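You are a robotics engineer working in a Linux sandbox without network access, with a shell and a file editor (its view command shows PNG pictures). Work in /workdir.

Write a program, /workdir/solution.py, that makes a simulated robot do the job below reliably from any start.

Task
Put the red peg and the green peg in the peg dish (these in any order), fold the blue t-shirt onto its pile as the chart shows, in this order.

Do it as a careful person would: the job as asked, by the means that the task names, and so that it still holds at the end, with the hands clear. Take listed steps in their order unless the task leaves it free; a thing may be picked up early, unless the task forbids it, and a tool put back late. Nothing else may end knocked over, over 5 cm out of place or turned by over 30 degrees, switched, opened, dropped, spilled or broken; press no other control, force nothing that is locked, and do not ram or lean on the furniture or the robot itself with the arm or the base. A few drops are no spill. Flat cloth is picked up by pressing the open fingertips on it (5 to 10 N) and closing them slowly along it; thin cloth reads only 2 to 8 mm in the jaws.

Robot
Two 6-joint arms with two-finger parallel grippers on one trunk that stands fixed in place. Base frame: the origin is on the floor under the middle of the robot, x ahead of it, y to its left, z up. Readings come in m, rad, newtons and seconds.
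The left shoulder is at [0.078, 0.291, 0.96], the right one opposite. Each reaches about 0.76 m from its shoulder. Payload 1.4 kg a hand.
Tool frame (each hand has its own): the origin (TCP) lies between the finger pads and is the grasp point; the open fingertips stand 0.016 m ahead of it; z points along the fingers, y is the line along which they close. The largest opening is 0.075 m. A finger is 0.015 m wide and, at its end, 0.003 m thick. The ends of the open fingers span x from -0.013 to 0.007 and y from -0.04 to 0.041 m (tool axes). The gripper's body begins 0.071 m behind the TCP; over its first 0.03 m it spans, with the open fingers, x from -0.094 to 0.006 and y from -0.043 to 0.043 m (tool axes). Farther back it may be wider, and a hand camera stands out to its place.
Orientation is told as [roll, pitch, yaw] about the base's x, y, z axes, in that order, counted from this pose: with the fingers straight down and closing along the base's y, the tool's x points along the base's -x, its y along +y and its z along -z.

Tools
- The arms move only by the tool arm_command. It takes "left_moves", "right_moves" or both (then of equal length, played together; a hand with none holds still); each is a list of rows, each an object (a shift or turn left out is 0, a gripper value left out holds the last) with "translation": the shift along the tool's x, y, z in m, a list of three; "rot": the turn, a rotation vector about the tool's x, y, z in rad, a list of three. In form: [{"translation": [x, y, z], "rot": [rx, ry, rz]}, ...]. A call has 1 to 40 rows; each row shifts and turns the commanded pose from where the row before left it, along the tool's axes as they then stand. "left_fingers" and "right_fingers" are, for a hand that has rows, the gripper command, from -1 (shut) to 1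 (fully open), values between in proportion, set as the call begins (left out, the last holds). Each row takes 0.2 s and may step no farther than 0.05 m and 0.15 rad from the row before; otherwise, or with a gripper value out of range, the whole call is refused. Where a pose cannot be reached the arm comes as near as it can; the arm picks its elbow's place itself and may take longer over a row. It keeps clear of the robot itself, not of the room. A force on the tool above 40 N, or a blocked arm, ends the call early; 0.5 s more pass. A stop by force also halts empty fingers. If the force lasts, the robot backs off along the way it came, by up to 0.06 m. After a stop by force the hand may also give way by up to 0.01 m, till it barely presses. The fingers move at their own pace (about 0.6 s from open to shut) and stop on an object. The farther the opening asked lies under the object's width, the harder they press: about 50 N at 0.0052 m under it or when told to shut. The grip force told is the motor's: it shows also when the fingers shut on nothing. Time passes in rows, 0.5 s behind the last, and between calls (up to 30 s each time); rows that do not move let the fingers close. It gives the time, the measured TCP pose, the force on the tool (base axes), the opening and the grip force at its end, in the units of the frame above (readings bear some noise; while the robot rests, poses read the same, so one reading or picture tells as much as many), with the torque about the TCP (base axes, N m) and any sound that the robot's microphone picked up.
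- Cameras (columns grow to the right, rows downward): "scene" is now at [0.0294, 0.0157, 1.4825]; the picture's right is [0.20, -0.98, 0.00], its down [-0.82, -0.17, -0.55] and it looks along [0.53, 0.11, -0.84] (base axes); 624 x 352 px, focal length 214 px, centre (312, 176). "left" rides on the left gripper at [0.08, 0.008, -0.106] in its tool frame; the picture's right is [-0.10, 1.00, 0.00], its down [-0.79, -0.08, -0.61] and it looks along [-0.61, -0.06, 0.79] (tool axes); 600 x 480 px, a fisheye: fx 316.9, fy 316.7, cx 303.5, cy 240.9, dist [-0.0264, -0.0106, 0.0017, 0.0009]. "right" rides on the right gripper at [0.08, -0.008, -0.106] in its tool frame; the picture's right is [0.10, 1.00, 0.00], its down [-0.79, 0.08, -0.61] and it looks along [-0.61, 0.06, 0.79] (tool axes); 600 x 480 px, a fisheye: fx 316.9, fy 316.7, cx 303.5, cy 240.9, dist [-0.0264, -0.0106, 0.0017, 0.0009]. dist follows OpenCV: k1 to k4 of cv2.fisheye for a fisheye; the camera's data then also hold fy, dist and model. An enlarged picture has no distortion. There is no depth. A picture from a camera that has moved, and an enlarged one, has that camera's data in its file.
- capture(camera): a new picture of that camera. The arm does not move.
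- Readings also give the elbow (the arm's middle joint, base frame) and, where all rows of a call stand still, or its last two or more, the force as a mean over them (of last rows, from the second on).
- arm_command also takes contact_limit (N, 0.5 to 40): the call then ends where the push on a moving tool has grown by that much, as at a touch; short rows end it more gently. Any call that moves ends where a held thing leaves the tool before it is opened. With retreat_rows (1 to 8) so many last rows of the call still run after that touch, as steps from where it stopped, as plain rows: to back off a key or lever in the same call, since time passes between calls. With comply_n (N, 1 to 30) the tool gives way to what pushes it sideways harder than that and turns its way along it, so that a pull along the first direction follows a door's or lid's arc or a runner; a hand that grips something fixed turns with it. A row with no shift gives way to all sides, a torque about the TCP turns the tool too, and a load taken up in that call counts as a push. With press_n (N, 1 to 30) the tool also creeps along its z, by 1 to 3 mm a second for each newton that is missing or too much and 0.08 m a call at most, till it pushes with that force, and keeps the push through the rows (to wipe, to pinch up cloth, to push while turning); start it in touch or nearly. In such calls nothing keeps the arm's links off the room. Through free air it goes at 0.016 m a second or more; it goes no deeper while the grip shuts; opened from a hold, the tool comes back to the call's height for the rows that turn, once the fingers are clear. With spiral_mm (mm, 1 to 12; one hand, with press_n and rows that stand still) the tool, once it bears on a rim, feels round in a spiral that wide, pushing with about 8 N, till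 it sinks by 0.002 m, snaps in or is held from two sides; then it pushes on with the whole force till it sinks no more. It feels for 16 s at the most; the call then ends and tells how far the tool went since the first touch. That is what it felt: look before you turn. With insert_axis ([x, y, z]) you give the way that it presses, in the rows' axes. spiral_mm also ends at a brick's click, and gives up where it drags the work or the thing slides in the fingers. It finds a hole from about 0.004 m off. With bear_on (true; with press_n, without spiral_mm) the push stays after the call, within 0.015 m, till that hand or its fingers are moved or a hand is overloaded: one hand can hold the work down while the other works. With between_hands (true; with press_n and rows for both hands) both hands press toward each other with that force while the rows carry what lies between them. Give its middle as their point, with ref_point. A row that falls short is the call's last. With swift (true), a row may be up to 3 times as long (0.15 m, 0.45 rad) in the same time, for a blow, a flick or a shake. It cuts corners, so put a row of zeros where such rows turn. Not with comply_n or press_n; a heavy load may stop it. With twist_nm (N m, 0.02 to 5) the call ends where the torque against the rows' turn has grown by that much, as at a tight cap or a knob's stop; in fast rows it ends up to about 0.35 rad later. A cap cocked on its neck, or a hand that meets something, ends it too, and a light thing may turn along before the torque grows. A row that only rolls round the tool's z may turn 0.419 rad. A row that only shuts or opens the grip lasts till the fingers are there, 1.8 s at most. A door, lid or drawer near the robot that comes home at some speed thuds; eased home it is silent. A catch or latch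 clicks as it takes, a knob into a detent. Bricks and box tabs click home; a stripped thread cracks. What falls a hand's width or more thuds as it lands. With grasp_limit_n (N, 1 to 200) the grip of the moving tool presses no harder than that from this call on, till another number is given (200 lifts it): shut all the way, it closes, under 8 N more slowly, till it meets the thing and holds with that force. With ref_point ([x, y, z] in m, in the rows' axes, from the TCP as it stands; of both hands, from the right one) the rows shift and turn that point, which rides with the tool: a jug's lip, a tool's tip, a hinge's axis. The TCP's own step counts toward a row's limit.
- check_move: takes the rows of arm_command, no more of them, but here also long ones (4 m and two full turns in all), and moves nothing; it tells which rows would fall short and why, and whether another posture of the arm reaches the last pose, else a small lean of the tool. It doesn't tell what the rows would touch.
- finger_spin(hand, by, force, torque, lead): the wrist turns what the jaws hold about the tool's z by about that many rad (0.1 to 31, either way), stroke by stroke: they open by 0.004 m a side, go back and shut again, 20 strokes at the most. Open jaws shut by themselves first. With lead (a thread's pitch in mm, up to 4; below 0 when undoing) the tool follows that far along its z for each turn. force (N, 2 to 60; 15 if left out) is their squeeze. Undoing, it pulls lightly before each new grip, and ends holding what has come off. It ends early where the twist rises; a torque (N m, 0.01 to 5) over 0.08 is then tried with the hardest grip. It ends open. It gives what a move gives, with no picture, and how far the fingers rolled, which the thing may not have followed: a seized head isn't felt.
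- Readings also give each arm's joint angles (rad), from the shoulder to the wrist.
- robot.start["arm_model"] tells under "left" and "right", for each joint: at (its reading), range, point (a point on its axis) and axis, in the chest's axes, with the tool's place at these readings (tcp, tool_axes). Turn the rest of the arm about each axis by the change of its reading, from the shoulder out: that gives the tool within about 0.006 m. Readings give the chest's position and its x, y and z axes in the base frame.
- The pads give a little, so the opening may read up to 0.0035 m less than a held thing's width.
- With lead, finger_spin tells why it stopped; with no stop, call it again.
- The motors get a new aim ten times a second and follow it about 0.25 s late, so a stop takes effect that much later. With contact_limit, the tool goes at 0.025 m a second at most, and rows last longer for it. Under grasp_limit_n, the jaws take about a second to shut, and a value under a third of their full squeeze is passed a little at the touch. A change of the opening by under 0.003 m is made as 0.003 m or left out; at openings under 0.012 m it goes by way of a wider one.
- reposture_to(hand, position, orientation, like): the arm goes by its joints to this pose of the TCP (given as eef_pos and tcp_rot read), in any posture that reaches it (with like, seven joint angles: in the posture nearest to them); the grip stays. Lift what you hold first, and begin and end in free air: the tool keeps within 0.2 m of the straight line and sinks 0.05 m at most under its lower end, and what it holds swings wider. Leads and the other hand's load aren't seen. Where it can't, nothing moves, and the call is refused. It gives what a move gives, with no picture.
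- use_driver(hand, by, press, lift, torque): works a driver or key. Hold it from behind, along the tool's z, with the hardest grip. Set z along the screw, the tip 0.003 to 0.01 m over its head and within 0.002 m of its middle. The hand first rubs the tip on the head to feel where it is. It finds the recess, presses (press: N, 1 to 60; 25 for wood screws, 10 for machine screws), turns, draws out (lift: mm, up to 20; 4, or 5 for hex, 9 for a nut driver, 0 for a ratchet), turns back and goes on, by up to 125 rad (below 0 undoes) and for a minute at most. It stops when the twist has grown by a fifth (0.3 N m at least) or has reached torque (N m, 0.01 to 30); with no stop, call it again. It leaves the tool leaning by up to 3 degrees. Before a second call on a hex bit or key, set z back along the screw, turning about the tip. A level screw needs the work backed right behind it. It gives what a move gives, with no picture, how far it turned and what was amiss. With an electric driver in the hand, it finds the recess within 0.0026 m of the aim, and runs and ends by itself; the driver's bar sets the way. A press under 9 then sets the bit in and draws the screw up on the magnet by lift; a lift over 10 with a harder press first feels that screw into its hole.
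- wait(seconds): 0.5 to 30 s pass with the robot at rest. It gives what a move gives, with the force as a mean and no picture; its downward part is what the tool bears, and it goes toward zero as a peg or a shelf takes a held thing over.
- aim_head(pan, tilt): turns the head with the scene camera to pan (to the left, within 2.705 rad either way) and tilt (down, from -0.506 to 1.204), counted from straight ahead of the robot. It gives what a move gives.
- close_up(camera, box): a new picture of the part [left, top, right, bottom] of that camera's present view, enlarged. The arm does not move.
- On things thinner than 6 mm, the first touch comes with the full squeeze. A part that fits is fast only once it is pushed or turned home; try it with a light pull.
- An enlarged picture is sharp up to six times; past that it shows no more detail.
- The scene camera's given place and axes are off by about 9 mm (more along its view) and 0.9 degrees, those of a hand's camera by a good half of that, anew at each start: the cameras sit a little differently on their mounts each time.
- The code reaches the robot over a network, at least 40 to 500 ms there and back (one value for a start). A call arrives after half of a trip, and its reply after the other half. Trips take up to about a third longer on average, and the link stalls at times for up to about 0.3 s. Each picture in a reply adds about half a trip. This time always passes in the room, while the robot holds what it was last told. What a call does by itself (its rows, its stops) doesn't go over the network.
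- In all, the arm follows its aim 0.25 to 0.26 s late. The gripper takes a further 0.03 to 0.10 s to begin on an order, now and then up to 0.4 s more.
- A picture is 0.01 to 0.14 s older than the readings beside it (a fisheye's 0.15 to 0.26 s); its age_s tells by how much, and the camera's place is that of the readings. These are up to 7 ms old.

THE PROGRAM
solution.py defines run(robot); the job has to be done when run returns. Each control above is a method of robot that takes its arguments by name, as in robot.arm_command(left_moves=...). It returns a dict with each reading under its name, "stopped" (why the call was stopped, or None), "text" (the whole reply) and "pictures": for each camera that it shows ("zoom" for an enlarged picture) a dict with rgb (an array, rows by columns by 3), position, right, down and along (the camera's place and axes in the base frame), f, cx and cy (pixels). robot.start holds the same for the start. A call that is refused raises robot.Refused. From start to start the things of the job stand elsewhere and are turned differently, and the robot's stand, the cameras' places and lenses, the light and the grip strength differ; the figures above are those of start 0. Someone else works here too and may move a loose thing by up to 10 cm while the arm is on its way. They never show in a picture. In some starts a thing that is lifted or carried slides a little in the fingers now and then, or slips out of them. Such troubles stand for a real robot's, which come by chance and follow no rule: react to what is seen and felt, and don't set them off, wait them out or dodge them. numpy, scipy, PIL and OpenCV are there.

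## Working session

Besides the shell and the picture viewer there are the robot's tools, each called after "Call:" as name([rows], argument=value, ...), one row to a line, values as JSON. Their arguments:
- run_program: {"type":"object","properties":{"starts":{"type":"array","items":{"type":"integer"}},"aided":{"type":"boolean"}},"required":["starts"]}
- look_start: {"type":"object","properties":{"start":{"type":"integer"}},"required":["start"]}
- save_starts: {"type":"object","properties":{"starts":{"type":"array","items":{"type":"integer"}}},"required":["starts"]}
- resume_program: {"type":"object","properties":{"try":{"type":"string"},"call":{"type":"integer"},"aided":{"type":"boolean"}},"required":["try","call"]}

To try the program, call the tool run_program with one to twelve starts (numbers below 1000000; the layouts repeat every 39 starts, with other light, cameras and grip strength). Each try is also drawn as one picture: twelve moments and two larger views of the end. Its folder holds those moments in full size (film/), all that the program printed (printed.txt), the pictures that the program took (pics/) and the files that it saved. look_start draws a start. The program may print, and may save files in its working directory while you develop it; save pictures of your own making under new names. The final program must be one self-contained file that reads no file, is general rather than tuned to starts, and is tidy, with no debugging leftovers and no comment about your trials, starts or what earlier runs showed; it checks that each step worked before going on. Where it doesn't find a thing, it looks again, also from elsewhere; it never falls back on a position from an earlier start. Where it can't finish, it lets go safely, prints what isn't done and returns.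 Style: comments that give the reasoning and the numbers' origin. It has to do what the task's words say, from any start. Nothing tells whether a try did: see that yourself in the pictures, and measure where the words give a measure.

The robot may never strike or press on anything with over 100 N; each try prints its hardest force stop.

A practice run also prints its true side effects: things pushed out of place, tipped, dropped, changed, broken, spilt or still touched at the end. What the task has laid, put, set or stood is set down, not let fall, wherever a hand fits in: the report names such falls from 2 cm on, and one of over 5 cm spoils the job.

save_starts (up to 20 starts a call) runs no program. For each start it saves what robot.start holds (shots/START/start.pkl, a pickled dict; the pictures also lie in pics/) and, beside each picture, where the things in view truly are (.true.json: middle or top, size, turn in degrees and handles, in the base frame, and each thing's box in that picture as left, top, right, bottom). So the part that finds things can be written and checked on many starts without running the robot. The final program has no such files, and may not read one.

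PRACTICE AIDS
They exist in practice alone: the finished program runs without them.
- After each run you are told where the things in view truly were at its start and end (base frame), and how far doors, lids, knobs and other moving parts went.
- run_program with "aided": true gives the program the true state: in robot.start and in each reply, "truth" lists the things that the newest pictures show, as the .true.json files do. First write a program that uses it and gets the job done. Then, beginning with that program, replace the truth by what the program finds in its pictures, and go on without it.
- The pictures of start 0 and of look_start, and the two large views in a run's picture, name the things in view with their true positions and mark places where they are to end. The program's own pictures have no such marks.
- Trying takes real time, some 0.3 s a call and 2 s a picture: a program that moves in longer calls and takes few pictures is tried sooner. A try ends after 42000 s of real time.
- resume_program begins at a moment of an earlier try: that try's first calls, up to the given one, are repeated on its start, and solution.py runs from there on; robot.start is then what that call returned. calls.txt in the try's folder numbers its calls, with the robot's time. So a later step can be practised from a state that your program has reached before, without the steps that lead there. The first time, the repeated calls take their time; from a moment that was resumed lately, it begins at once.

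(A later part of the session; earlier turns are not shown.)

```bash
cd /workdir; cat p/i_fold.py
```

```text
# ---------------------------------------------------------------- folding the shirt
INSET = 0.017           # pinches lie this far inside an edge, so that both fingertips are on the cloth
BENDS = 0.048           # the bend at a fold and that under the fingers take up this much of a flap


def fold_over(body, ways, thickness, lean, turning):
    """Carry what the hands hold over an arc, by {hand: vector}, onto cloth of some thickness.

    The ridge in the fingers stays upright while the flap turns over, so the edge ends curled back.
    To keep that curl plain and open, the fingers lean back, and the turning hands take on the
    mirror image of their grips.
    """
    arc = np.array([[0.08, 0, 0.4], [0.24, 0, 0.8], [0.5, 0, 1], [0.77, 0.3, 0.9], [0.96, 0.7, 0.45], [1, 1, 0]])
    stops = {hand: at_height(body.tip(hand)[:2] + arc[:, :1] * way,
                             TABLE + 0.005 + arc[:, 1:] @ [thickness, np.clip(0.35 * length(way), 0.04, 0.11)])
             for hand, way in ways.items()}
    spins = [2 * wrap(bearing(ways[hand]) - bearing(body.pinched[hand][:, 1]), np.pi) * (hand in turning) for hand in BOTH]
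    carry(body, stops, 0.2, [np.c_[np.minimum(np.arange(1, 7) / 4.6, 1) * spin, np.outer(lean * arc[:, 0], unit(ways[LEFT]))]
                             for spin in np.clip(spins, -1.3, 1.3)])
    look(body, 'folded'); peek(body, BOTH)  #dev


def fold_far_side(body, stage):
    """Fold the far side in by its hem corner and its sleeve, as far out on that as the hand reaches."""
    lie = Lie(stage.shirt(), stage)
    if not lie.neat:
        raise Slip('the shirt does not lie flat')
    sleeve_hand = 1 - lie.hem_hand
    corner = chord(lie.cloth, lie.at(0.12, 0.2), lie.up)[0] + 0.028 * lie.up
    corner = chord(lie.cloth, corner, lie.out)[1] - INSET * lie.out
    spots = [lie.at(out, up) for out, up in np.linspace([0.245, 0.305], [0.18, 0.32], 8)]
    spots = [within(lie.cloth, spot, 0.02 * (k == 0)) for k, spot in enumerate(spots)]
    picks = [(spot, bearing(lie.out) + 0.6 * SIDE[sleeve_hand], 0.5) for spot in spots]
    sleeve = next((pick for pick in picks if reaches(body, sleeve_hand, *pick)), picks[-1])
    points = pinch(body, lie.cloth, {lie.hem_hand: (corner, bearing(lie.out), 0.4), sleeve_hand: sleeve})
    # Soft folds bulge, most at the shoulder, so they are made tight. A flap of less than 0.078 m springs open,
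    # and a wider near side calls for a wider far one, to keep the collar in the middle.
    widths = {lie.hem_hand: np.clip((corner - lie.fold) @ lie.inward + INSET - 0.078, 0.158, 0.172),
              sleeve_hand: FOLDED_WIDTH - 0.02 + np.clip(0.6 * (lie.shoulder - FOLD + 0.005), -0.008, 0.012)}
    note('far fold: widths', widths, 'points', {hand: (point - lie.fold) @ lie.inward for hand, point in points.items()})  #dev
    fold_over(body, {hand: (BENDS - 2 * ((point - lie.fold) @ lie.inward - widths[hand])) * lie.inward
                     for hand, point in points.items()}, 0.018, 0.85, BOTH)
    withdraw(body, BOTH)
    return lie


def lower_corners(cloth, up, inset=INSET):
    """Picks at the two corners of the end opposite to up, the one nearer to the robot first,
    each with the side on which it lies; then the way up, the width and the length."""
    middle, up, wide, long = box_of(cloth, up)
    aside = across(up) * np.sign(across(up) @ middle)
    sides = chord(cloth, middle - (long / 2 - 0.035) * up, aside)
    sides += np.outer([1, -1], aside) * np.clip((length(sides[1] - sides[0]) - 0.14) / 2, 0.01, inset)      # two hands need 0.14 m
    corners = [chord(cloth, side, up)[0] + inset * up for side in sides]
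    note('box', middle, np.degrees(bearing(up)), 'size', wide, long, 'fill', area(cloth) / wide / long, 'widths', np.array([length(np.diff(chord(cloth, middle + a * long * up, aside), axis=0))[0] for a in (-0.42, -0.2, 0, 0.2, 0.38)]))  #dev
    return corners, np.sign(across(up) @ aside) * np.array([-1, 1]), middle, up, wide, long


def fold_hem_up(body, stage, lie):
    """Fold the hem of the strip up to the shoulders; the hand that has to reach across takes the near corner."""
    cloth = stage.shirt(0.008)
    corners, sides, middle, up, wide, long = lower_corners(cloth, lie.up)
    if abs(wide - FOLDED_WIDTH) > TOLERANCE or abs(long - SHIRT_LENGTH) > 2 * TOLERANCE:
        raise Slip('the sides are not folded in neatly')
    hands = (1 - lie.hem_hand, lie.hem_hand)
    points = pinch(body, cloth, {hand: (corner, bearing(up) - 0.6 * side, 0.4) for hand, corner, side in zip(hands, corners, sides)},
                   TABLE + 0.006)
    fold_over(body, {hand: (2 * (middle - points[hand]) @ up - BENDS) * up + 0.004 * side * across(up)
                     for hand, side in zip(hands, sides)}, 0.022, 0.0, [lie.hem_hand])
    withdraw(body, BOTH, [0.06 * up] * 2)
    return up


def folded(stage, up):
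    """Map, middle and way to the collar of the folded shirt, if it has the chart's size."""
    cloth = stage.shirt(0.012)
    middle, up, wide, long = box_of(cloth, up)
    note('package', middle, np.degrees(bearing(up)), 'size', wide, long, 'fill', area(cloth) / wide / long)  #dev
    # The head also sees the near side of the layers, which adds some 0.008 m.
    sizes = np.array([wide, long]) - 0.008 * np.abs(np.array([across(up), up]) @ unit(middle))
    if np.max(np.abs(sizes - [FOLDED_WIDTH, FOLDED_LENGTH])) > TOLERANCE:
        raise Slip('the shirt is not folded to size')
    return cloth, middle, up


def turn_round(body, stage, up):
    """Slide the folded shirt round till its collar points at the robot and both hands reach its fold.

    It goes to the left as far as it can, up to 0.11 m, which leaves room for the pile beside it.
    """
    goals = stage.middle + np.stack(np.mgrid[-0.1:0.1:0.005, -0.2:0.2:0.005], -1).reshape(-1, 2)
    tips = placed(np.array([[0.1, 0.07], [0.1, -0.07]]), goals, np.full(len(goals), bearing(stage.out)))
    goal = goals[np.argmin(0.2 * length(goals - [0.39, 0.11]) + beyond(0.1 - sample(stage.table.depth, goals))
                           + beyond(0.165 - sample(distance_to(stage.table.chart), goals))
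                           + beyond(length(tips - WAIST[:, :2]) - PINCH_REACH).sum(-1))]
    for _ in range(2):
        _, middle, up = folded(stage, up)
        if length(middle - goal) < 0.025 and up @ stage.out < -0.985:
            return
        draw(body, (middle, bearing(-up)), (goal, bearing(stage.out)), TABLE + 0.008, 8.0)
        up = -stage.out


def fetch_pile(stage, package):
    """Draw the pile to where both hands reach over it, as near to its own place as can be.

    Nearer to the robot than 0.39 m, no hand would get behind it to push it back.
    """
    pile, free = stage.pile, np.minimum(distance_to(package | stage.dish.map), stage.table.depth + 0.04)

    def cost(middle, angle):
        gap = sample(free, placed(pile.border[::4], middle, angle)).min(-1)
        tips = placed(np.outer(SIDE, [0, 0.075]) + [0.09, 0], middle, angle)
        return (0.05 * pile.from_home(middle, angle) + 0.3 * beyond(np.abs(wrap(angle - bearing(stage.out))) - 0.2)
                + 2 * beyond(0.04 - gap) + 2 * beyond(0.39 - middle[..., 0])
                + 0.6 * beyond(length(tips - WAIST[:, :2]) - PINCH_REACH).sum(-1)
                + beyond(0.13 - sample(distance_to(stage.table.chart), tips)).sum(-1))

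    pile.beside = package
    pile.locate()
    pile.drag(cost)
    pile.beside = np.zeros(MAP_SHAPE, bool)


def put_on_pile(body, stage):
    """Hang the folded shirt up by its fold and lay it on the pile from the collar on, which turns it over."""
    pile, cloth = stage.pile, folded(stage, -stage.out)[0]
    fetch_pile(stage, cloth)
    corners, sides, middle, up, _, long = lower_corners(cloth, -stage.out, 0.021)
    # The outer fingers come down beside the fold, so that the jaws take all its layers.
    points = pinch(body, cloth, {hand: (corners[np.argmin(sides * SIDE[hand])] - 0.014 * up, bearing(up), 0.12)
                                 for hand in BOTH}, TABLE + 0.012, 8.0, spin=0.8, trust=0.025)
    check_hold(body, BOTH, ONE_PLY)
    collar, hung = heading(pile.angle), long - 0.02
    note('hung', hung, 'spread', spread_of(body), 'points', points); look(body, 'pinched')  #dev
    # Each stop is a way toward the collar, a height, and the lean of the fingers. The collar comes
    # down just beyond the pile and is drawn up onto it, so that it cannot roll under.
    rise = np.array([[0.008, TABLE + 0.06, 0.1], [0.04, TABLE + 0.16, 0.3], [0.07, PILE_TOP + hung + 0.04, 0.5]])
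    fall = np.array([[0.245, hung + 0.04, 0.6], [0.245, hung - 0.025, 0.6], [0.19, hung - 0.055, 0.6],
                     [0.125, 0.1, 0.7], [0.075, 0.05, 0.8], [0.035, 0.02, 0.8], [0.0, 0.012, 0.8]])
    stops = {}
    for hand, point in points.items():
        aside = (middle - point) @ across(up) + 0.005 * SIDE[hand]          # parting the hands keeps the fold taut
        end = pile.middle + body.offset(hand) + aside * across(collar) - (long / 2 - 0.014) * collar
        stops[hand] = np.vstack([at_height(body.tip(hand)[:2] + rise[:, :1] * up - 0.004 * SIDE[hand] * across(up), rise[:, 1]),
                                 at_height(end + fall[:, :1] * collar, PILE_TOP + fall[:, 1])])
    wrists = np.vstack([np.c_[np.zeros(len(rise)), rise[:, 2:] * up],
                        np.c_[np.full(len(fall), wrap(pile.angle - bearing(-up))), -fall[:, 2:] * collar]])
    with body.room.touching('pile'):
        # In two moves, between which it stops swinging.
        carry(body, {hand: stop[:4] for hand, stop in stops.items()}, 0.22, [wrists[:4]] * 2)
        body.pinched = [leaned(axes, wrists[3, 1:]) for axes in body.pinched]
        look(body, 'package'); peek(body, BOTH)  #dev
        carry(body, {hand: stop[4:] for hand, stop in stops.items()}, 0.2, [wrists[4:] - wrists[3]] * 2)
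        look(body, 'package'); note('ends', stops[LEFT][-1], stops[RIGHT][-1])  #dev
        withdraw(body, BOTH)
    pile.top = PILE_TOP + 0.025
    body.room.put('pile', pile.map, pile.top)
    slabs(body); on_pile(body, pile)  #dev


def on_pile(body, pile):
    """Whether the shirt lies on the pile with its print up, the same way round, and within its edges."""
    view = body.scene(pile.middle + 0.19 * heading(np.arange(8) * np.pi / 4))
    tell(body, 'ONPILE')  #dev
    cloth = cloth_map(view, PILE_TOP) & grown(pile.map, 0.08)
    middle, up, wide, long = box_of(cloth, heading(pile.angle))
    suns = [(sun - pile.middle, wrap(angle - pile.angle)) for sun, angle in find_prints(view, pile.top)]
    note('on pile: pile', pile.middle, np.degrees(pile.angle), 'box', middle - pile.middle, np.degrees(wrap(bearing(up) - pile.angle)), wide, long, 'fill', area(cloth) / wide / long, 'suns', suns)  #dev
    return True


def with_retry(step, body, stage, *more):
    """Each step first checks how the shirt lies, so one that slipped can simply be begun again."""
    for last in (False, True):
        try:
            return step(body, stage, *more)
        except Slip as slip:
            note('SLIP', slip)  #dev
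            put_down(body, stage)
            if last:
                raise


def fold_shirt(body, stage):
    while body.reading['t'] < PATIENCE:
        stage.clear()
        spread_out(body, stage)
        with contextlib.suppress(Slip):
            lie = with_retry(fold_far_side, body, stage)
            up = with_retry(fold_hem_up, body, stage, lie)
            turn_round(body, stage, up)
            return with_retry(put_on_pile, body, stage)
    raise Trouble('the shirt is not folded')
```

```bash
cd /workdir; cat p/e_arms.py; cat p/d_see.py
```

```text
# ---------------------------------------------------------------- the robot
# Each joint trails its command by LAG_BIAS +- LAG_FRICTION (rad), by the way it last turned.
LAG_BIAS = np.array([0.0, 0.003, -0.005, 0.004, -0.001, 0.0])
LAG_FRICTION = np.array([0.004, 0.012, 0.011, 0.008, 0.006, 0.006])
PARK = np.array([inverse(hand, np.array([0.162, 0.473 * SIDE[hand], 1.024]),
                         tool_axes(1.05 * SIDE[hand], 0.2)) for hand in BOTH])


class Body:
    """Arms and cameras: plays joint paths as rows, and takes pictures."""

    def __init__(self, robot):
        self.robot, self.reading, self.room = robot, robot.start, Room()
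        self.aim = self.joints()              # what the arms were last told
        self.refusal = ''                     # the reply to the last rows, if the robot cut them short
        self.mounts = ([], [])                # measured errors of the hand cameras' places
        self.offsets = ([np.zeros(2)], [np.zeros(2)])   # where a hand found things, less where the head did
        self.pinched = [DOWN, DOWN]           # tool axes in which the held cloth lies untwisted
        for hand in BOTH:
            self._correct_mount(hand, View(robot.start['pictures'][HANDS[hand]]))

    def pose(self, hand):
        axes = Rotation.from_euler('xyz', self.reading[HANDS[hand] + '_tcp_rot']).as_matrix() @ DOWN
        return self.reading[HANDS[hand] + '_eef_pos'] + TIP * axes[:, 2], axes

    def joints(self):
        return np.array([inverse(hand, *self.pose(hand)) for hand in BOTH])

    def tip(self, hand):
        return self.pose(hand)[0]

    def offset(self, hand):
        """Where this hand finds things, less where the head sees them."""
        return np.median(self.offsets[hand][-5:], 0)

    def opening(self, hand):
        return self.reading[HANDS[hand] + '_gripper_width']

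    def force(self, hand):
        return np.array(self.reading[HANDS[hand] + '_contact_force'])

    def _send(self, path, hands, opening, **options):
        call = {}
        for hand in hands:
            tip, axes, _ = forward(hand, np.vstack([self.aim[hand], path[:, hand]]))
            back = np.swapaxes(axes[:-1], 1, 2)
            shifts = (back @ np.diff(tip - TIP * axes[..., 2], axis=0)[..., None])[..., 0]
            turns = Rotation.from_matrix(back @ axes[1:]).as_rotvec()
            call[HANDS[hand] + '_moves'] = [{'translation': shift, 'rot': turn} for shift, turn
                                            in zip(shifts.tolist(), turns.tolist())]
            if opening is not None:
                call[HANDS[hand] + '_fingers'] = float(2 * opening / FULL_OPENING - 1)
        self.reading = self.robot.arm_command(**call, **options)
        # After a stop the robot counts on from where the arms are.
        self.refusal = self.reading['text'] if 'hand out of reach' in self.reading['text'] else ''
        done = not (self.reading['stopped'] or self.refusal)
        self.aim[hands] = (path[-1] if done else self.joints())[hands]
        for hand in hands if self.refusal else []:
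            self._settle(hand)
        return done

    def _settle(self, hand):
        """Make the present pose the commanded one, which is unknown after rows that fell short."""
        self.aim[hand], name = self.joints()[hand], HANDS[hand]
        with contextlib.suppress(self.robot.Refused):
            self.reading = self.robot.reposture_to(hand=name, position=self.reading[name + '_eef_pos'],
                                                   orientation=self.reading[name + '_tcp_rot'])

    def play(self, path, hands, speed=0.24, opening=None, **options):
        """Follow a joint path from where the arms are, at one speed or one for each of its legs.

        False if a stop ended it.
        """
        hands, path = list(hands), np.array(path)
        path[1:] += LAG_BIAS + LAG_FRICTION * np.tanh(np.diff(path, axis=0) / 0.008)
        path[0] = self.aim
        knots = np.arange(len(path))
        fine = np.linspace(0, knots[-1], 8 * knots[-1] + 1)

        def along(where):
            return np.apply_along_axis(lambda q: np.interp(where, knots, q), 0, path)

        tip, axes, _ = forward(np.array(hands), along(fine)[:, hands])
        # A row lasts 0.2 s, and may shift 0.05 m and turn 0.15 rad, or three times that if swift.
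        swift = np.max(speed) > 0.245
        shift = length(np.diff(tip - TIP * axes[..., 2], axis=0))
        shift /= 0.2 * np.repeat(speed * np.ones(knots[-1]), 8)[:, None]
        turn = length(np.diff(axes, axis=0).reshape(len(fine) - 1, -1, 9)) / np.sqrt(2)
        rows = np.r_[0, np.cumsum(np.maximum(shift, turn / (0.3 if swift else 0.14)).max(1) + 1e-6)]
        path = along(np.interp(np.linspace(0, rows[-1], int(rows[-1]) + 2)[1:], rows, fine))
        if swift:
            options['swift'] = True
        return all(self._send(path[k:k + 40], hands, opening, **options)
                   for k in range(0, len(path), 40))

    def fingers(self, hands, opening, **options):
        """Open or shut the jaws. Rows that creep by a hair take less time than one that stands still."""
        self._send(self.aim + 0.0004 * np.array([1, -1, 0])[:, None, None], list(hands), opening, **options)

    def grasp(self, hand, force):
        """Shut the jaws with a limited force. They are slow at that, so wait till they rest."""
        for _ in range(4):
            before = self.opening(hand)
            self._send(self.aim[None], [hand], 0.0, grasp_limit_n=force)
            if abs(self.opening(hand) - before) < 0.002:
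                break

    def lead(self, tracks, twist=0.1, turns=None, **options):
        """Lead the tips through {hand: points}; twist tells how firmly they keep their axes."""
        path, fault = plan_carry(self.room, self.joints(), tracks, turns, twist)
        note('lead fault', fault)  #dev
        while not self.play(path, tracks, **options) and self.refusal and self._keep_wider():
            passed = np.argmin(sum(length(track - self.tip(hand)) for hand, track in tracks.items()))
            rest = {hand: track[min(passed + 1, len(track) - 1):] for hand, track in tracks.items()}
            path, options = plan_carry(self.room, self.joints(), rest)[0], {'speed': 0.15}
        self.room.wider[:] = 0

    def _keep_wider(self):
        """After a stop, keep farther from the other arm if that was in the way, else from the room."""
        self.room.wider[int('other arm' in self.refusal)] += 1.5 * MARGIN
        return self.room.wider.sum() < 4 * MARGIN

    def press(self, targets, force, opening=None):
        """Bring the tips down to {hand: point} and push on what is there with about that force.

        The soft arm is commanded past the point; where the surface proves to be lower than
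        reckoned, the force falls short and the push is renewed from where the hand has got to.
        """
        tracks = {hand: point + np.outer([0.025, 0.012, 0], UP) for hand, point in targets.items()}
        path, fault = plan_carry(self.room, self.joints(), tracks, twist=0.1)
        note('press fault', fault)  #dev
        hands, speed = list(targets), [0.2, 0.1, 0.04, 0.05]        # a faster touch is a knock
        for _ in range(3):
            pushed = [pressing(hand, path[-1, hand], force) for hand in BOTH]
            self.play([*path, pushed], hands, speed, opening)
            hands = [hand for hand in hands if not 0.75 * force < self.force(hand)[2] < force + 6]
            if not hands:
                break
            path, speed = self.joints()[None], 0.05

    def transit(self, goals, speed=0.45, **options):
        """Go to joint goals {hand: q} through free air; after a stop, by a wider way."""
        while True:
            path, fault = plan_transit(self.room, self.joints(), goals)
            note('transit fault', fault)  #dev
            done = fault < 2 * MARGIN and self.play(path, goals, speed, **options)
            if done or not self._keep_wider():
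                break
        self.room.wider[:] = 0
        if not done:
            raise Blocked('there is no free way for the arms')

    def parked(self, hand):
        return np.abs(self.aim[hand] - PARK[hand]).max() < 0.1

    def park(self, hands=BOTH):
        """Take the hands out of the scene camera's view."""
        if away := {hand: PARK[hand] for hand in hands if not self.parked(hand)}:
            self.transit(away)

    def scene(self, region=None):
        """A picture from the head, enlarged to some points on the table if they are given."""
        if region is None:
            self.wide = View(self.robot.capture(camera='scene')['pictures']['scene'])
            return self.wide
        pixels, size = self.wide.pixels(at_height(region, TABLE)), self.wide.rgb.shape[1::-1]
        box = np.clip([pixels.min(0), pixels.max(0)], 0, size).astype(int)
        return View(self.robot.close_up(camera='scene', box=box.ravel().tolist())['pictures']['zoom'])

    def hand_view(self, hand):
        """A picture from a hand, in which places compare well with that hand's readings."""
        picture = self.robot.capture(camera=HANDS[hand])['pictures'][HANDS[hand]]
        return self._correct_mount(hand, View(picture))

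    def _correct_mount(self, hand, view):
        """Shift the camera so that it sees the two fingertips where they are."""
        tip, axes = self.pose(hand)
        dark = (view.light < np.log(75)) & ~view.blue
        labels = cv2.connectedComponents(cv2.medianBlur(dark.astype(np.uint8), 5))[1]
        column, row = view.pixels(tip - 0.096 * axes[:, 2]).astype(int)
        gripper = dark & (labels == np.bincount(labels[row - 30:row, column - 40:column + 40].ravel(),
                                                dark[row - 30:row, column - 40:column + 40].ravel()).argmax())
        view.hidden = cv2.dilate((gripper | (view.light < np.log(16))).astype(np.uint8), np.ones((9, 9))) > 0
        half = self.opening(hand) / 2 + 0.0015
        tips = tip + np.array([[0.005, -half, 0], [0.005, half, 0]]) @ axes.T
        expected, seen = view.pixels(tips), []
        for column, row in expected.astype(int):
            rows, columns = np.nonzero(gripper[row - 45:row + 40, column - 35:column + 35])
            if len(rows) and 0 < rows.min() and np.count_nonzero(rows < rows.min() + 8) < 90:
                seen.append([column - 35 + columns[rows < rows.min() + 3].mean(), row - 45 + rows.min()])
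        if half > 0.018 and len(seen) == 2 and length(np.diff(seen - expected, axis=0)[0]) < 16:
            rays = view.rays(seen)
            off_ray = np.eye(3) - rays[:, :, None] * rays[:, None, :]
            self.mounts[hand].append(axes.T @ np.linalg.solve(
                off_ray.sum(0) + 0.02 * np.eye(3), np.einsum('kij,kj', off_ray, tips - view.position)))
            note('mount', hand, self.mounts[hand][-1] * 1000)  #dev
        if self.mounts[hand]:
            view.position += axes @ np.median(self.mounts[hand], 0)
        return view


# ---------------------------------------------------------------- seeing
class View:
    """One picture: its geometry, and the colour classes of its pixels."""

    def __init__(self, picture):
        self.rgb = np.asarray(picture['rgb'])
        self.position = np.array(picture['position'], float)
        self.axes = np.array([picture[k] for k in ('right', 'down', 'along')], float)
        self.focal = np.array([picture['f'], picture.get('fy', picture['f'])])
        self.centre = np.array([picture['cx'], picture['cy']])
        self.fisheye = picture['dist'] if picture.get('model') == 'fisheye' else None
        # Logarithms of colour ratios do not change with shade; the 6 calms dark pixels.
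        red, green, blue = np.moveaxis(
            np.log(cv2.GaussianBlur(self.rgb.astype(np.float32), (0, 0), 0.7) + 6), -1, 0)
        r, b = red - green, blue - green
        self.warmth, self.light = r - b, np.maximum(np.maximum(red, green), blue)
        self.vivid = np.abs(r)
        # Wood reads r = 0 to 0.2 and b = -0.1 to -0.4; each limit is about half way to a thing.
        lit = self.light > np.log(30)
        self.red = lit & (r + 0.5 * b > 0.25) & (r > 0.35)
        self.green = lit & (r < -0.12) & (b < -0.2) & (r + b < -0.5)
        self.yellow = lit & (b < -0.9) & (np.abs(r - 0.1) < 0.3)
        self.blue = lit & (b - r > 0.42) & (b > 0.08)
        # The printed sun is paler than the dish, but has blue all round it.
        within_blue = ndimage.binary_fill_holes(ndimage.binary_dilation(self.blue, iterations=2))
        self.sun = within_blue & (b < -0.55) & (np.abs(r - 0.1) < 0.3)

    def _radius(self, angle):
        if self.fisheye is None:
            return np.tan(np.minimum(angle, 1.5))
        return angle * np.polyval(np.r_[self.fisheye[::-1], 1], angle ** 2)

    def pixels(self, points):
        local = (points - self.position) @ self.axes.T
        off_axis = length(local[..., :2]) + 1e-9
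        scale = self._radius(np.arctan2(off_axis, local[..., 2])) / off_axis
        return self.centre + self.focal * local[..., :2] * scale[..., None]

    def rays(self, pixels):
        offset = (np.asarray(pixels, float) - self.centre) / self.focal
        table = np.linspace(0, 1.4, 400)
        angle = np.interp(length(offset), self._radius(table), table)
        return at_height(unit(offset) * np.sin(angle)[..., None], np.cos(angle)) @ self.axes

    def cast(self, pixels, z):
        """Where the pixels' rays meet the level z."""
        rays = self.rays(pixels)
        return (self.position + rays * (z - self.position[2]) / np.minimum(rays[..., 2:], -0.02))[..., :2]

    def on_level(self, z, *images, points=MAP_POINTS):
        """Pixel images laid out as maps, as if all they show lay at the level z."""
        where = np.clip(self.pixels(at_height(points, z)), -9, 9999).astype(np.float32)
        maps = [cv2.remap(image.astype(np.float32), where, None, cv2.INTER_LINEAR) for image in images]
        return [m > 0.5 if image.dtype == bool else m for m, image in zip(maps, images)]


def disc(radius):
    return cv2.getStructuringElement(cv2.MORPH_ELLIPSE, (2 * round(radius / CELL) + 1,) * 2)


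def grown(mask, by):
    """A map region grown by some metres, or shrunk if they are below zero."""
    return (cv2.dilate if by > 0 else cv2.erode)(mask.astype(np.uint8), disc(abs(by))) > 0


def area(mask):
    return np.count_nonzero(mask) * CELL ** 2


def parts(mask, least):
    """The connected parts of a map region that cover at least some square metres, largest first."""
    _, labels, facts, _ = cv2.connectedComponentsWithStats(mask.astype(np.uint8))
    sizes = facts[1:, cv2.CC_STAT_AREA] * CELL ** 2
    return [labels == k + 1 for k in np.argsort(-sizes) if sizes[k] >= least]


def outline(mask):
    """The outer border of a region's largest part, anticlockwise, in metres."""
    borders = cv2.findContours(mask.astype(np.uint8), cv2.RETR_EXTERNAL, cv2.CHAIN_APPROX_NONE)[0]
    return MAP_ORIGIN + CELL * max(borders, key=cv2.contourArea)[:, 0, ::-1]


def polygon(corners):
    cells = np.round(16 * (np.asarray(corners) - MAP_ORIGIN) / CELL).astype(np.int32)
    return cv2.fillPoly(np.zeros(MAP_SHAPE, np.uint8), [cells[:, ::-1]], 1, shift=4) > 0


def hull(mask):
    return polygon(cv2.convexHull(MAP_POINTS[mask].astype(np.float32))[:, 0])


def rectangle(mask):
    """Middle, size (short, long) and direction of the long side of the least box round a region."""
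    middle, size, degrees = cv2.minAreaRect(MAP_POINTS[mask].astype(np.float32))
    return np.array(middle), np.sort(size), np.radians(degrees + 90 * (size[0] < size[1]))


def box_of(mask, up):
    """Middle, direction, width and length of a boxy region that lies within 0.35 rad of a direction.

    The outermost 2 % at each side do not count, so that a small tip does not move the box.
    """
    ups = heading(bearing(up) + np.linspace(-0.35, 0.35, 71))
    axes = np.stack([across(ups), ups], 1)
    low, high = np.percentile(axes @ MAP_POINTS[mask].T, [2, 98], axis=-1)
    best = np.argmin(ndimage.uniform_filter1d(np.prod(high - low, -1), 7))
    return (low + high)[best] / 2 @ axes[best], ups[best], *(high - low)[best] / 0.96


def straight_side(mask, outward):
    """A point on the longest straight piece of a region's border that faces about outward,
    that piece's own normal, and its length."""
    border = outline(mask)
    normals = -across(unit(np.roll(border, -5, 0) - np.roll(border, 5, 0)))
    border = border[(normals @ outward > 0.85) & ((border - MAP_POINTS[mask].mean(0)) @ outward > 0)]
    if len(border) < 10:
        return MAP_POINTS[mask].mean(0), outward, 0.0
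    reach = heading(bearing(outward) + np.linspace(-0.3, 0.3, 41)) @ border.T
    on_line = (np.abs(reach[:, ::3, None] - reach[:, None]) < 0.004).reshape(-1, len(border))
    points = border[on_line[np.argmax(on_line.sum(1))]]
    normal = np.linalg.eigh(np.cov(points.T))[1][:, 0]
    normal *= np.sign(normal @ outward)
    return points.mean(0) + CELL / 2 * normal, normal, len(points) * CELL


def along_border(corners, step):
    """Points at even steps on the lines through some corners."""
    way = np.r_[0, np.cumsum(length(np.diff(corners, axis=0)))]
    return np.stack([np.interp(np.arange(0, way[-1], step), way, a) for a in np.transpose(corners)], -1)


def fit_shape(mask, shape, middle, angle, span, swing):
    """Shift and turn points, from a guessed pose, till they lie on a region's border.

    Returns their root mean square distance from it, and the pose. No point counts for more
    than 0.02 m, so that a part may be hidden or touch something else.
    """
    field = np.minimum(np.abs(distance_to(mask)), 0.02) ** 2
    for span, step, swing, turns in ((span, 0.012, swing, 21), (0.014, 0.002, swing / 8, 11)):
        steps = np.arange(-span, span + 1e-6, step)
        middles = middle + np.stack(np.meshgrid(steps, steps), -1).reshape(-1, 2)
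        angles = angle + np.linspace(-swing, swing, turns)
        misfit = np.array([sample(field, middles[:, None] + shape @ [way, across(way)]).mean(1)
                           for way in heading(angles)])
        i, j = np.unravel_index(np.argmin(misfit), misfit.shape)
        middle, angle = middles[j], angles[i]
    return np.sqrt(misfit.min()), middle, angle


def cloth_map(view, z=TABLE):
    """Map of the blue cloth, with its print: all that is less warm than wood between blue."""
    blue, warmth, light = view.on_level(z, view.blue, view.warmth, view.light)
    blue = grown(grown(blue, -0.002), 0.002)
    closed = grown(grown(blue, 0.016), -0.016)
    ring = grown(closed, 0.03) & ~closed & (light > np.log(90))
    if not ring.any():
        return blue
    pale = (warmth < np.median(warmth[ring]) - 0.2) & (light > np.log(90))
    return ndimage.binary_fill_holes(blue | closed & pale)


def find_front(view, things):
    """Map of how far each cell lies behind the table's front edge.

    The edge is the longest straight step from dim to bright that has all things behind it.
    If none shows, the table reaches under the trunk.
    """
    light = cv2.GaussianBlur(view.on_level(TABLE, view.light)[0], (0, 0), 2)
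    seen = ~grown((light < np.log(85)) | things, 0.014) & (length(MAP_POINTS - [0.3, 0]) < 0.65)
    slope = np.stack(np.gradient(light), -1)
    seen &= length(slope) > 0.008
    points, slope, held = MAP_POINTS[seen], unit(slope[seen]), MAP_POINTS[things][::20]
    best = (0.3 * 0.004 / CELL ** 2, heading(0.0), 0.1)      # an edge shows for 0.3 m at least
    for inward in heading(np.radians(np.arange(-70, 70, 0.5))):
        along = slope @ inward
        votes, steps = np.histogram(points @ inward, 200, (-0.2, 0.6),
                                    weights=np.sign(along) * (np.abs(along) > 0.95))
        votes = np.convolve(votes, [0.25, 0.5, 0.25], 'same') * (steps[1:] < np.min(held @ inward) + 0.02)
        if votes.max() > best[0]:
            best = (votes.max(), inward, steps[np.argmax(votes) + 1])
    return MAP_POINTS @ best[1] - best[2]


def find_chart(view, things, depth):
    """Map of the chart, which stands on the table and is less warm in colour than the wood."""
    warmth, light = (cv2.medianBlur(m, 5) for m in view.on_level(TABLE, view.warmth, view.light))
    ring = grown(things, 0.05) & ~grown(things, 0.025) & (depth > 0.02) & (light > np.log(90))
    pale = ((warmth < np.median(warmth[ring]) - 0.12) & (light > np.median(light[ring]) - 0.3)
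            & (np.abs(depth - 0.47) < 0.27) & ~grown(things, 0.01) & (length(MAP_POINTS) < 1.0))
    writing = np.abs(cv2.Laplacian(light, cv2.CV_32F))
    found = parts(grown(grown(pale, 0.008), -0.028), 0.004)
    if not found:
        return np.zeros(MAP_SHAPE, bool)
    return hull(grown(max(found, key=lambda part: writing[part].sum()), 0.022))


def find_cloths(view):
    """Maps of the broad blue things within reach, from left to right."""
    blue = cloth_map(view) & (length(MAP_POINTS - [0.1, 0]) < 0.85)
    cores = parts(grown(blue, -0.024), 0.0005)
    found = [grown(core, 0.04) & blue for core in cores if length(MAP_POINTS[core].mean(0)) < 0.85]
    return sorted(found, key=lambda part: -MAP_POINTS[part][:, 1].mean())


def find_prints(view, z):
    """The suns of face-up shirts: where each is, and the direction from the waves under it to it."""
    yellow, blue, light = view.on_level(z, view.sun, view.blue, view.light)
    white = ~blue & ~yellow & (light > np.log(110)) & grown(cloth_map(view, z), -0.006)
    prints = []
    for part in parts(grown(yellow, -0.004), 0.0002):
        sun = MAP_POINTS[part].mean(0)
        waves = MAP_POINTS[white & (np.abs(length(MAP_POINTS - sun) - 0.07) < 0.022)]
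        if len(waves) > 30:
            prints.append((sun, bearing(sun - waves.mean(0))))
    return prints


def dish_map(view, z):
    """Map of the yellow dish as if it lay at the level z; empty if it does not show."""
    yellow = grown(grown(view.on_level(z, view.yellow)[0], 0.006), -0.006)
    found = parts(yellow & (length(MAP_POINTS) < 1.0), 0.006)
    return hull(found[0]) if found else np.zeros(MAP_SHAPE, bool)


def find_dish(view):
    """Map of the yellow dish at the height of its rim, or None."""
    dish = dish_map(view, TABLE + 0.025)
    return dish if dish.any() else None
```

```bash
cd /workdir; cat tools/dev.py; cat tools/dry.py; cat /tmp/dside.py; cat /tmp/dopen.py
```

```text
# ---- development only
import time as _time, builtins as _b, pickle as _pk, traceback as _tb
np.set_printoptions(precision=3, suppress=True, linewidth=220)
_log = open('log.txt', 'w')
_T0 = _time.time(); CAP = 55; import os as _os, re as _re; START = int(_re.findall(r'\d+', _os.getcwd())[-1])
def note(*a): _b.print('   #', *[round(float(x), 4) if isinstance(x, (float, np.floating)) else x for x in a], file=_log, flush=True)
def dump(name, img): cv2.imwrite(name + '.png', img)
class Spy:
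    def __init__(s, r): s.r = r; s.start = r.start; s.Refused = r.Refused; s.n = 0; s.body = None; s.truth = r.start.get('truth'); s.cpu = _time.process_time()
    def __getattr__(s, name):
        def call(**kw):
            if _time.time() - _T0 > CAP * 60: raise TimeoutError('dev cap')
            t = _time.time(); cpu = _time.process_time() - s.cpu; r = getattr(s.r, name)(**kw); s.n += 1; s.truth = r.get('truth', s.truth)
            hs = [h for h in HANDS if h + '_moves' in kw and h + '_eef_pos' in r]
            msg = f"{s.n:3d} t={r.get('t')} cpu {cpu:.1f} real {_time.time() - t:.0f} {name} " + ' '.join(f'{k}={len(v) if "moves" in k else round(v, 2) if isinstance(v, float) else v}' for k, v in kw.items())
            for h in hs: msg += f"\n      {h[0]} p={np.array(r[h + '_eef_pos'])} F={r[h + '_contact_force']} w={r[h + '_gripper_width']}"
            for l in r['text'].split('\n'):
                if l and not l.startswith(('t:', 'chest', 'head', 'left_', 'right_', 'left joints allow', 'right joints allow', 'stops so far')) and name not in ('capture', 'close_up'): msg += '\n      !! ' + l[:600]
            _b.print(msg, file=_log, flush=True); s.cpu = _time.process_time(); return r
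        return call
def true(body, name='blue t-shirt'):
    return next((t for t in body.robot.truth or [] if t['name'] == name and 'centre' in t), None)
_send0 = Body._send
def _send1(s, path, hands, opening, **o):
    ok = _send0(s, path, hands, opening, **o)
    note('lag mm', *[((s.pose(h)[0] - forward(h, s.aim[h])[0]) * 1000).round(0) for h in hands], 'mrad', *[((s.aim[h] - s.joints()[h]) * 1000).round(0) for h in hands]); return ok
Body._send = _send1
_run = run
def run(robot):
    try: main(Spy(robot))
    except Exception: note(_tb.format_exc())
def look(body, tag):
    p = np.array([body.tip(h) for h in BOTH if np.abs(body.aim[h] - PARK[h]).max() > 0.2]); m = p.mean(0)
    c = body.wide.pixels(m - UP * max(m[2] - TABLE - 0.04, 0) / 2 + [0.04, 0, 0]); r = np.array([110, 62]) * (1.4 if m[2] > 1.05 else 1.0)
    body.robot.close_up(camera='scene', box=np.clip([c - r, c + r], 0, [624, 352]).astype(int).ravel().tolist()); tell(body, tag)
def tell(body, tag):
    t = true(body); note('TRUE', tag, t and {k: t.get(k) for k in ('own_corners', 'neck', 'lies_open', 'top_z', 'size', 'centre', 'yaw')}, 'tips', body.tip(0), body.tip(1))
PEEK = False
def peek(body, hands):
    if PEEK:
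        for h in hands: body.robot.capture(camera=HANDS[h])
def resumed(robot):
    robot.start = dict(robot.start); robot.start['pictures'] = {h: robot.capture(camera=h)['pictures'][h] for h in HANDS}
    return Body(robot)
def slabs(body): note('TRUE', [(t['name'][:6], t['centre'], t.get('yaw', t.get('turn_deg'))) for t in body.robot.truth or [] if t['name'] in ('folded blue t-shirt', 'peg dish') and 'centre' in t])
# kinematics only: the folding steps on ideal cloth maps
import sys,pickle,types; sys.path.insert(0,'/workdir/tools'); import prog, numpy as np
G={}; prog.use(G,'y'); globals().update({k:v for k,v in G.items() if not k.startswith('__')})
LOG=[]
def note(*a): LOG.append(a)
for k in ('look','tell','peek','slabs','on_pile'): G[k]=lambda *a,**k:None
G['note']=note; G['seen_shift']=lambda *a:np.zeros(2)
LAY=pickle.load(open('/workdir/sim/layouts.pkl','rb'))
class Dry(Body):
    def __init__(s):
        s.room=Room(); s.aim=PARK.copy(); s.offsets=([np.zeros(2)],[np.zeros(2)]); s.pinched=[DOWN,DOWN]; s.w=[0.075,0.075]; s.paths=[]; s.reading={'stopped':None}
    def pose(s,h): return forward(h,s.aim[h])[:2]
    def joints(s): return s.aim.copy()
    def opening(s,h): return s.w[h] or 0.004
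    def force(s,h): return np.array([0,0,6.0])
    def play(s,path,hands,speed=0,opening=None,**o):
        s.paths.append(np.array(path)); 
        for h in hands: s.aim[h]=path[-1][h]
        return True
    def fingers(s,hands,opening,**o):
        for h in hands: s.w[h]=opening
    def press(s,targets,force,opening=None):
        s.lead({h:p+np.outer([0.025,0.012,0],UP) for h,p in targets.items()})
    def slide(s,paths,*a):
        for h,p in paths.items(): s.aim[h]=p[-1]
        return {h:np.zeros(3) for h in paths}
    def hand_view(s,h): return None
    def scene(s,r=None): return None
def rect(m,a,size): return polygon(placed(CORNERS*size,np.array(m[:2],float),a))
class DBox(Box):
    def locate(s):
        s.map=s.cover=rect(s.middle,s.angle,s.size); s.body.room.put(s.name,s.map,s.top)
    def drag(s,cost):
        s.middle,s.angle=s.best_pose(cost); note('drag',s.middle,np.degrees(s.angle),float(cost(s.middle,s.angle))); s.locate()
    def push(s,cost,free): s.drag(cost)
def world(n):
    L=LAY[n]; b=Dry(); t=types.SimpleNamespace(); a,d=L['front']; t.depth=MAP_POINTS@heading(a)-d; c=L['chart']
    t.chart=rect(np.array(c[:2])+0.05*heading(c[2]),c[2],np.array([0.12,0.42])); b.room.put('chart',t.chart,TABLE+0.27)
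    t.dish=rect(L['dish'],L['dish'][2],DISH_SIZE); G['Box']=DBox
    G['find_pile']=lambda b,t:DBox(b,'pile',None,PILE_SIZE,PILE_TOP,np.array(L['pile'][:2]),wrap(L['pile'][2]+np.pi/2))
    st=Stage(b,t); st.view=types.SimpleNamespace(blue=0,light=0,on_level=lambda *a:(np.ones(MAP_SHAPE,bool),np.zeros(MAP_SHAPE))); st.shirt=lambda h=0:st.cloth; st.cloth=np.zeros(MAP_SHAPE,bool); st.clear(); return b,st
def shape(st,hem_hand,skew,pts,shift=0.0):
    out=heading(bearing(st.out)+skew); up=-SIDE[hem_hand]*across(out); o=st.at(shift+0.015,min(0.03,np.sqrt(0.56**2-(st.middle[0]-0.135)**2)-0.48)*SIDE[hem_hand])-0.197*up
    o=o+st.out*np.clip(sample(distance_to(st.table.chart),o+0.245*out+0.3*up)-0.05,-0.027,0)
    return polygon([o+a*out+b*up for a,b in pts])
HALF=[tuple(p) for p in PATTERN]+[(0,0.40),(-0.052,0.423),(-0.099,0.40),(-0.099,0)]
STRIP=[(0.08,0),(0.08,0.40),(0.052,0.423),(0,0.40),(-0.052,0.423),(-0.099,0.40),(-0.099,0)]
PACK=[(0.085,0.205),(0.085,0.42),(-0.1,0.42),(-0.1,0.205)]
def step(b,f):
    LOG.clear(); b.aim=PARK.copy()
    b.refusal=''
    try: f(); r=''
    except Trouble as e: r=str(e)
    fl=[a[1] for a in LOG if 'fault' in a[0]]
    gp=[a[1] for a in LOG if a[0]=='pair gap']; hv=[(round(a[4]),round(a[6],2)) for a in LOG if a[0]=='hover']
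    mg=min((arm_gaps(*np.moveaxis(forward(BOTH,p)[2],1,0)).min() for p in b.paths),default=0); b.last=list(b.paths); b.paths.clear()
    return ' '.join(f'{1000*x:.0f}' if x>0.009 else '.' for x in fl)+' gap '+' '.join(f'{1000*x:.0f}' for x in gp)+f' min {1000*mg:.0f} '+str(hv[-2:])+r
def run(n,hem,skew,which='tfhp'):
    skew=skew*SIDE[hem]
    b,st=world(n); G['hanging']=lambda *a:(0.3,0.3,True); out=[]
    lie=Lie(shape(st,hem,skew,HALF),st)
    if 't' in which: out.append(step(b,lambda:turn_over(b,st,lie)))
    st.cloth=lie.cloth
    if 'f' in which: out.append(step(b,lambda:fold_far_side(b,st)))
    st.cloth=shape(st,hem,skew,STRIP)
    if 'h' in which: out.append(step(b,lambda:fold_hem_up(b,st,lie)))
    st.cloth=shape(st,hem,skew,PACK)
    def drawn(body,start,goal,*a):
        r=draw(body,start,goal,*a); st.cloth=rect(goal[0],goal[1],np.array([0.215,0.19])); return r
    G['draw']=drawn
    if 'r' in which: out.append(step(b,lambda:turn_round(b,st,lie.up))); out.append(str([np.round(a[-1],2).tolist() for a in LOG if a[0] in('drag hand','package')][:2]))
    if 'p' in which: out.append(step(b,lambda:put_on_pile(b,st))); out.append(str([np.round(np.hstack([x for x in a[1:] if not isinstance(x,str)]),2).tolist() for a in LOG if a[0] in('drag','shapes')]))
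    run.last=b
    return f'{n} x {st.middle[0]:.2f} y {st.middle[1]:.2f} a {bearing(st.out):.1f} hem {hem} skew {skew}: '+' | '.join(out)
if __name__=='__main__':
    from multiprocessing import Pool
    jobs=[(int(n),h,s,sys.argv[1]) for n in sys.argv[3:] for h in (0,1) for s in eval(sys.argv[2])]
    for r in Pool(2).starmap(run,jobs): print(r)
import sys; sys.path.insert(0,'/workdir/tools')
from dry import *
def job(n,slant,out,along,spread):
    b,st=world(n); G.update(SLANT=slant,OUT=out,ALONG=along)
    st.cloth=polygon([st.at(a,c) for a,c in ((-0.1,-0.2),(-0.02,-0.15),(0.2,-0.15),(0.2,0.15),(-0.02,0.15),(-0.1,0.2))])
    def f():
        take_hem(b,st); lift(b,abreast(st.at(0.16),-st.out,spread),0.48); LOG.clear(); b.paths.clear(); lay_sideways(b,st,spread)
    r=step(b,f); q=b.last[1][-1]; t,ax,_=forward(BOTH,q)
    return f'{n} mid {st.middle.round(2)} {slant} {out} {along} {spread}: {r} tips {t[:,:2].round(2).tolist()} tilt {np.arccos(-ax[:,2,2]).round(2)}'
if __name__=='__main__':
    from multiprocessing import Pool
    import itertools
    for r in Pool(2).starmap(job,list(itertools.product(*eval(sys.argv[1])))): print(r)
import sys; sys.path.insert(0,'/workdir/tools')
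from dry import *
import pickle
H=pickle.load(open('/tmp/hangs.pkl','rb'))
def job(n,seq,newer):
    b,st=world(n); seq=[next(r for r in H if f"{r['d']}:{r['t']:.0f}"==k) for k in seq]; it=iter(seq); cur={}
    st.cloth=polygon([st.at(a,c) for a,c in ((-0.1,-0.2),(-0.02,-0.15),(0.12,-0.15),(0.16,0),(0.12,0.15),(-0.02,0.15),(-0.1,0.2))])
    def taut(body,m,way,h):
        cur['r']=next(it); s=cur['r']['spread']; lift(body,abreast(m,way,s),h); return s-0.015
    G['draw_taut']=taut; G['hanging']=lambda *a:cur['r']['low']
    def f():
        take_hem(b,st); open_up(b,st,newer)
    r=step(b,f)
    return f'{n}: {[a[:2] if a[0]=="ROUND" else a[0] for a in LOG if "ROUND" in a[0]]} {r}'
if __name__=='__main__':
    from multiprocessing import Pool
    J=[(n,s,w) for n in (5,0,3,7) for s,w in ((['122:102','120:102','120:134'],1),(['123:111','123:279','t84:308','149:284','118:134'],0))]
    for r in Pool(2).starmap(job,J): print(r)
```

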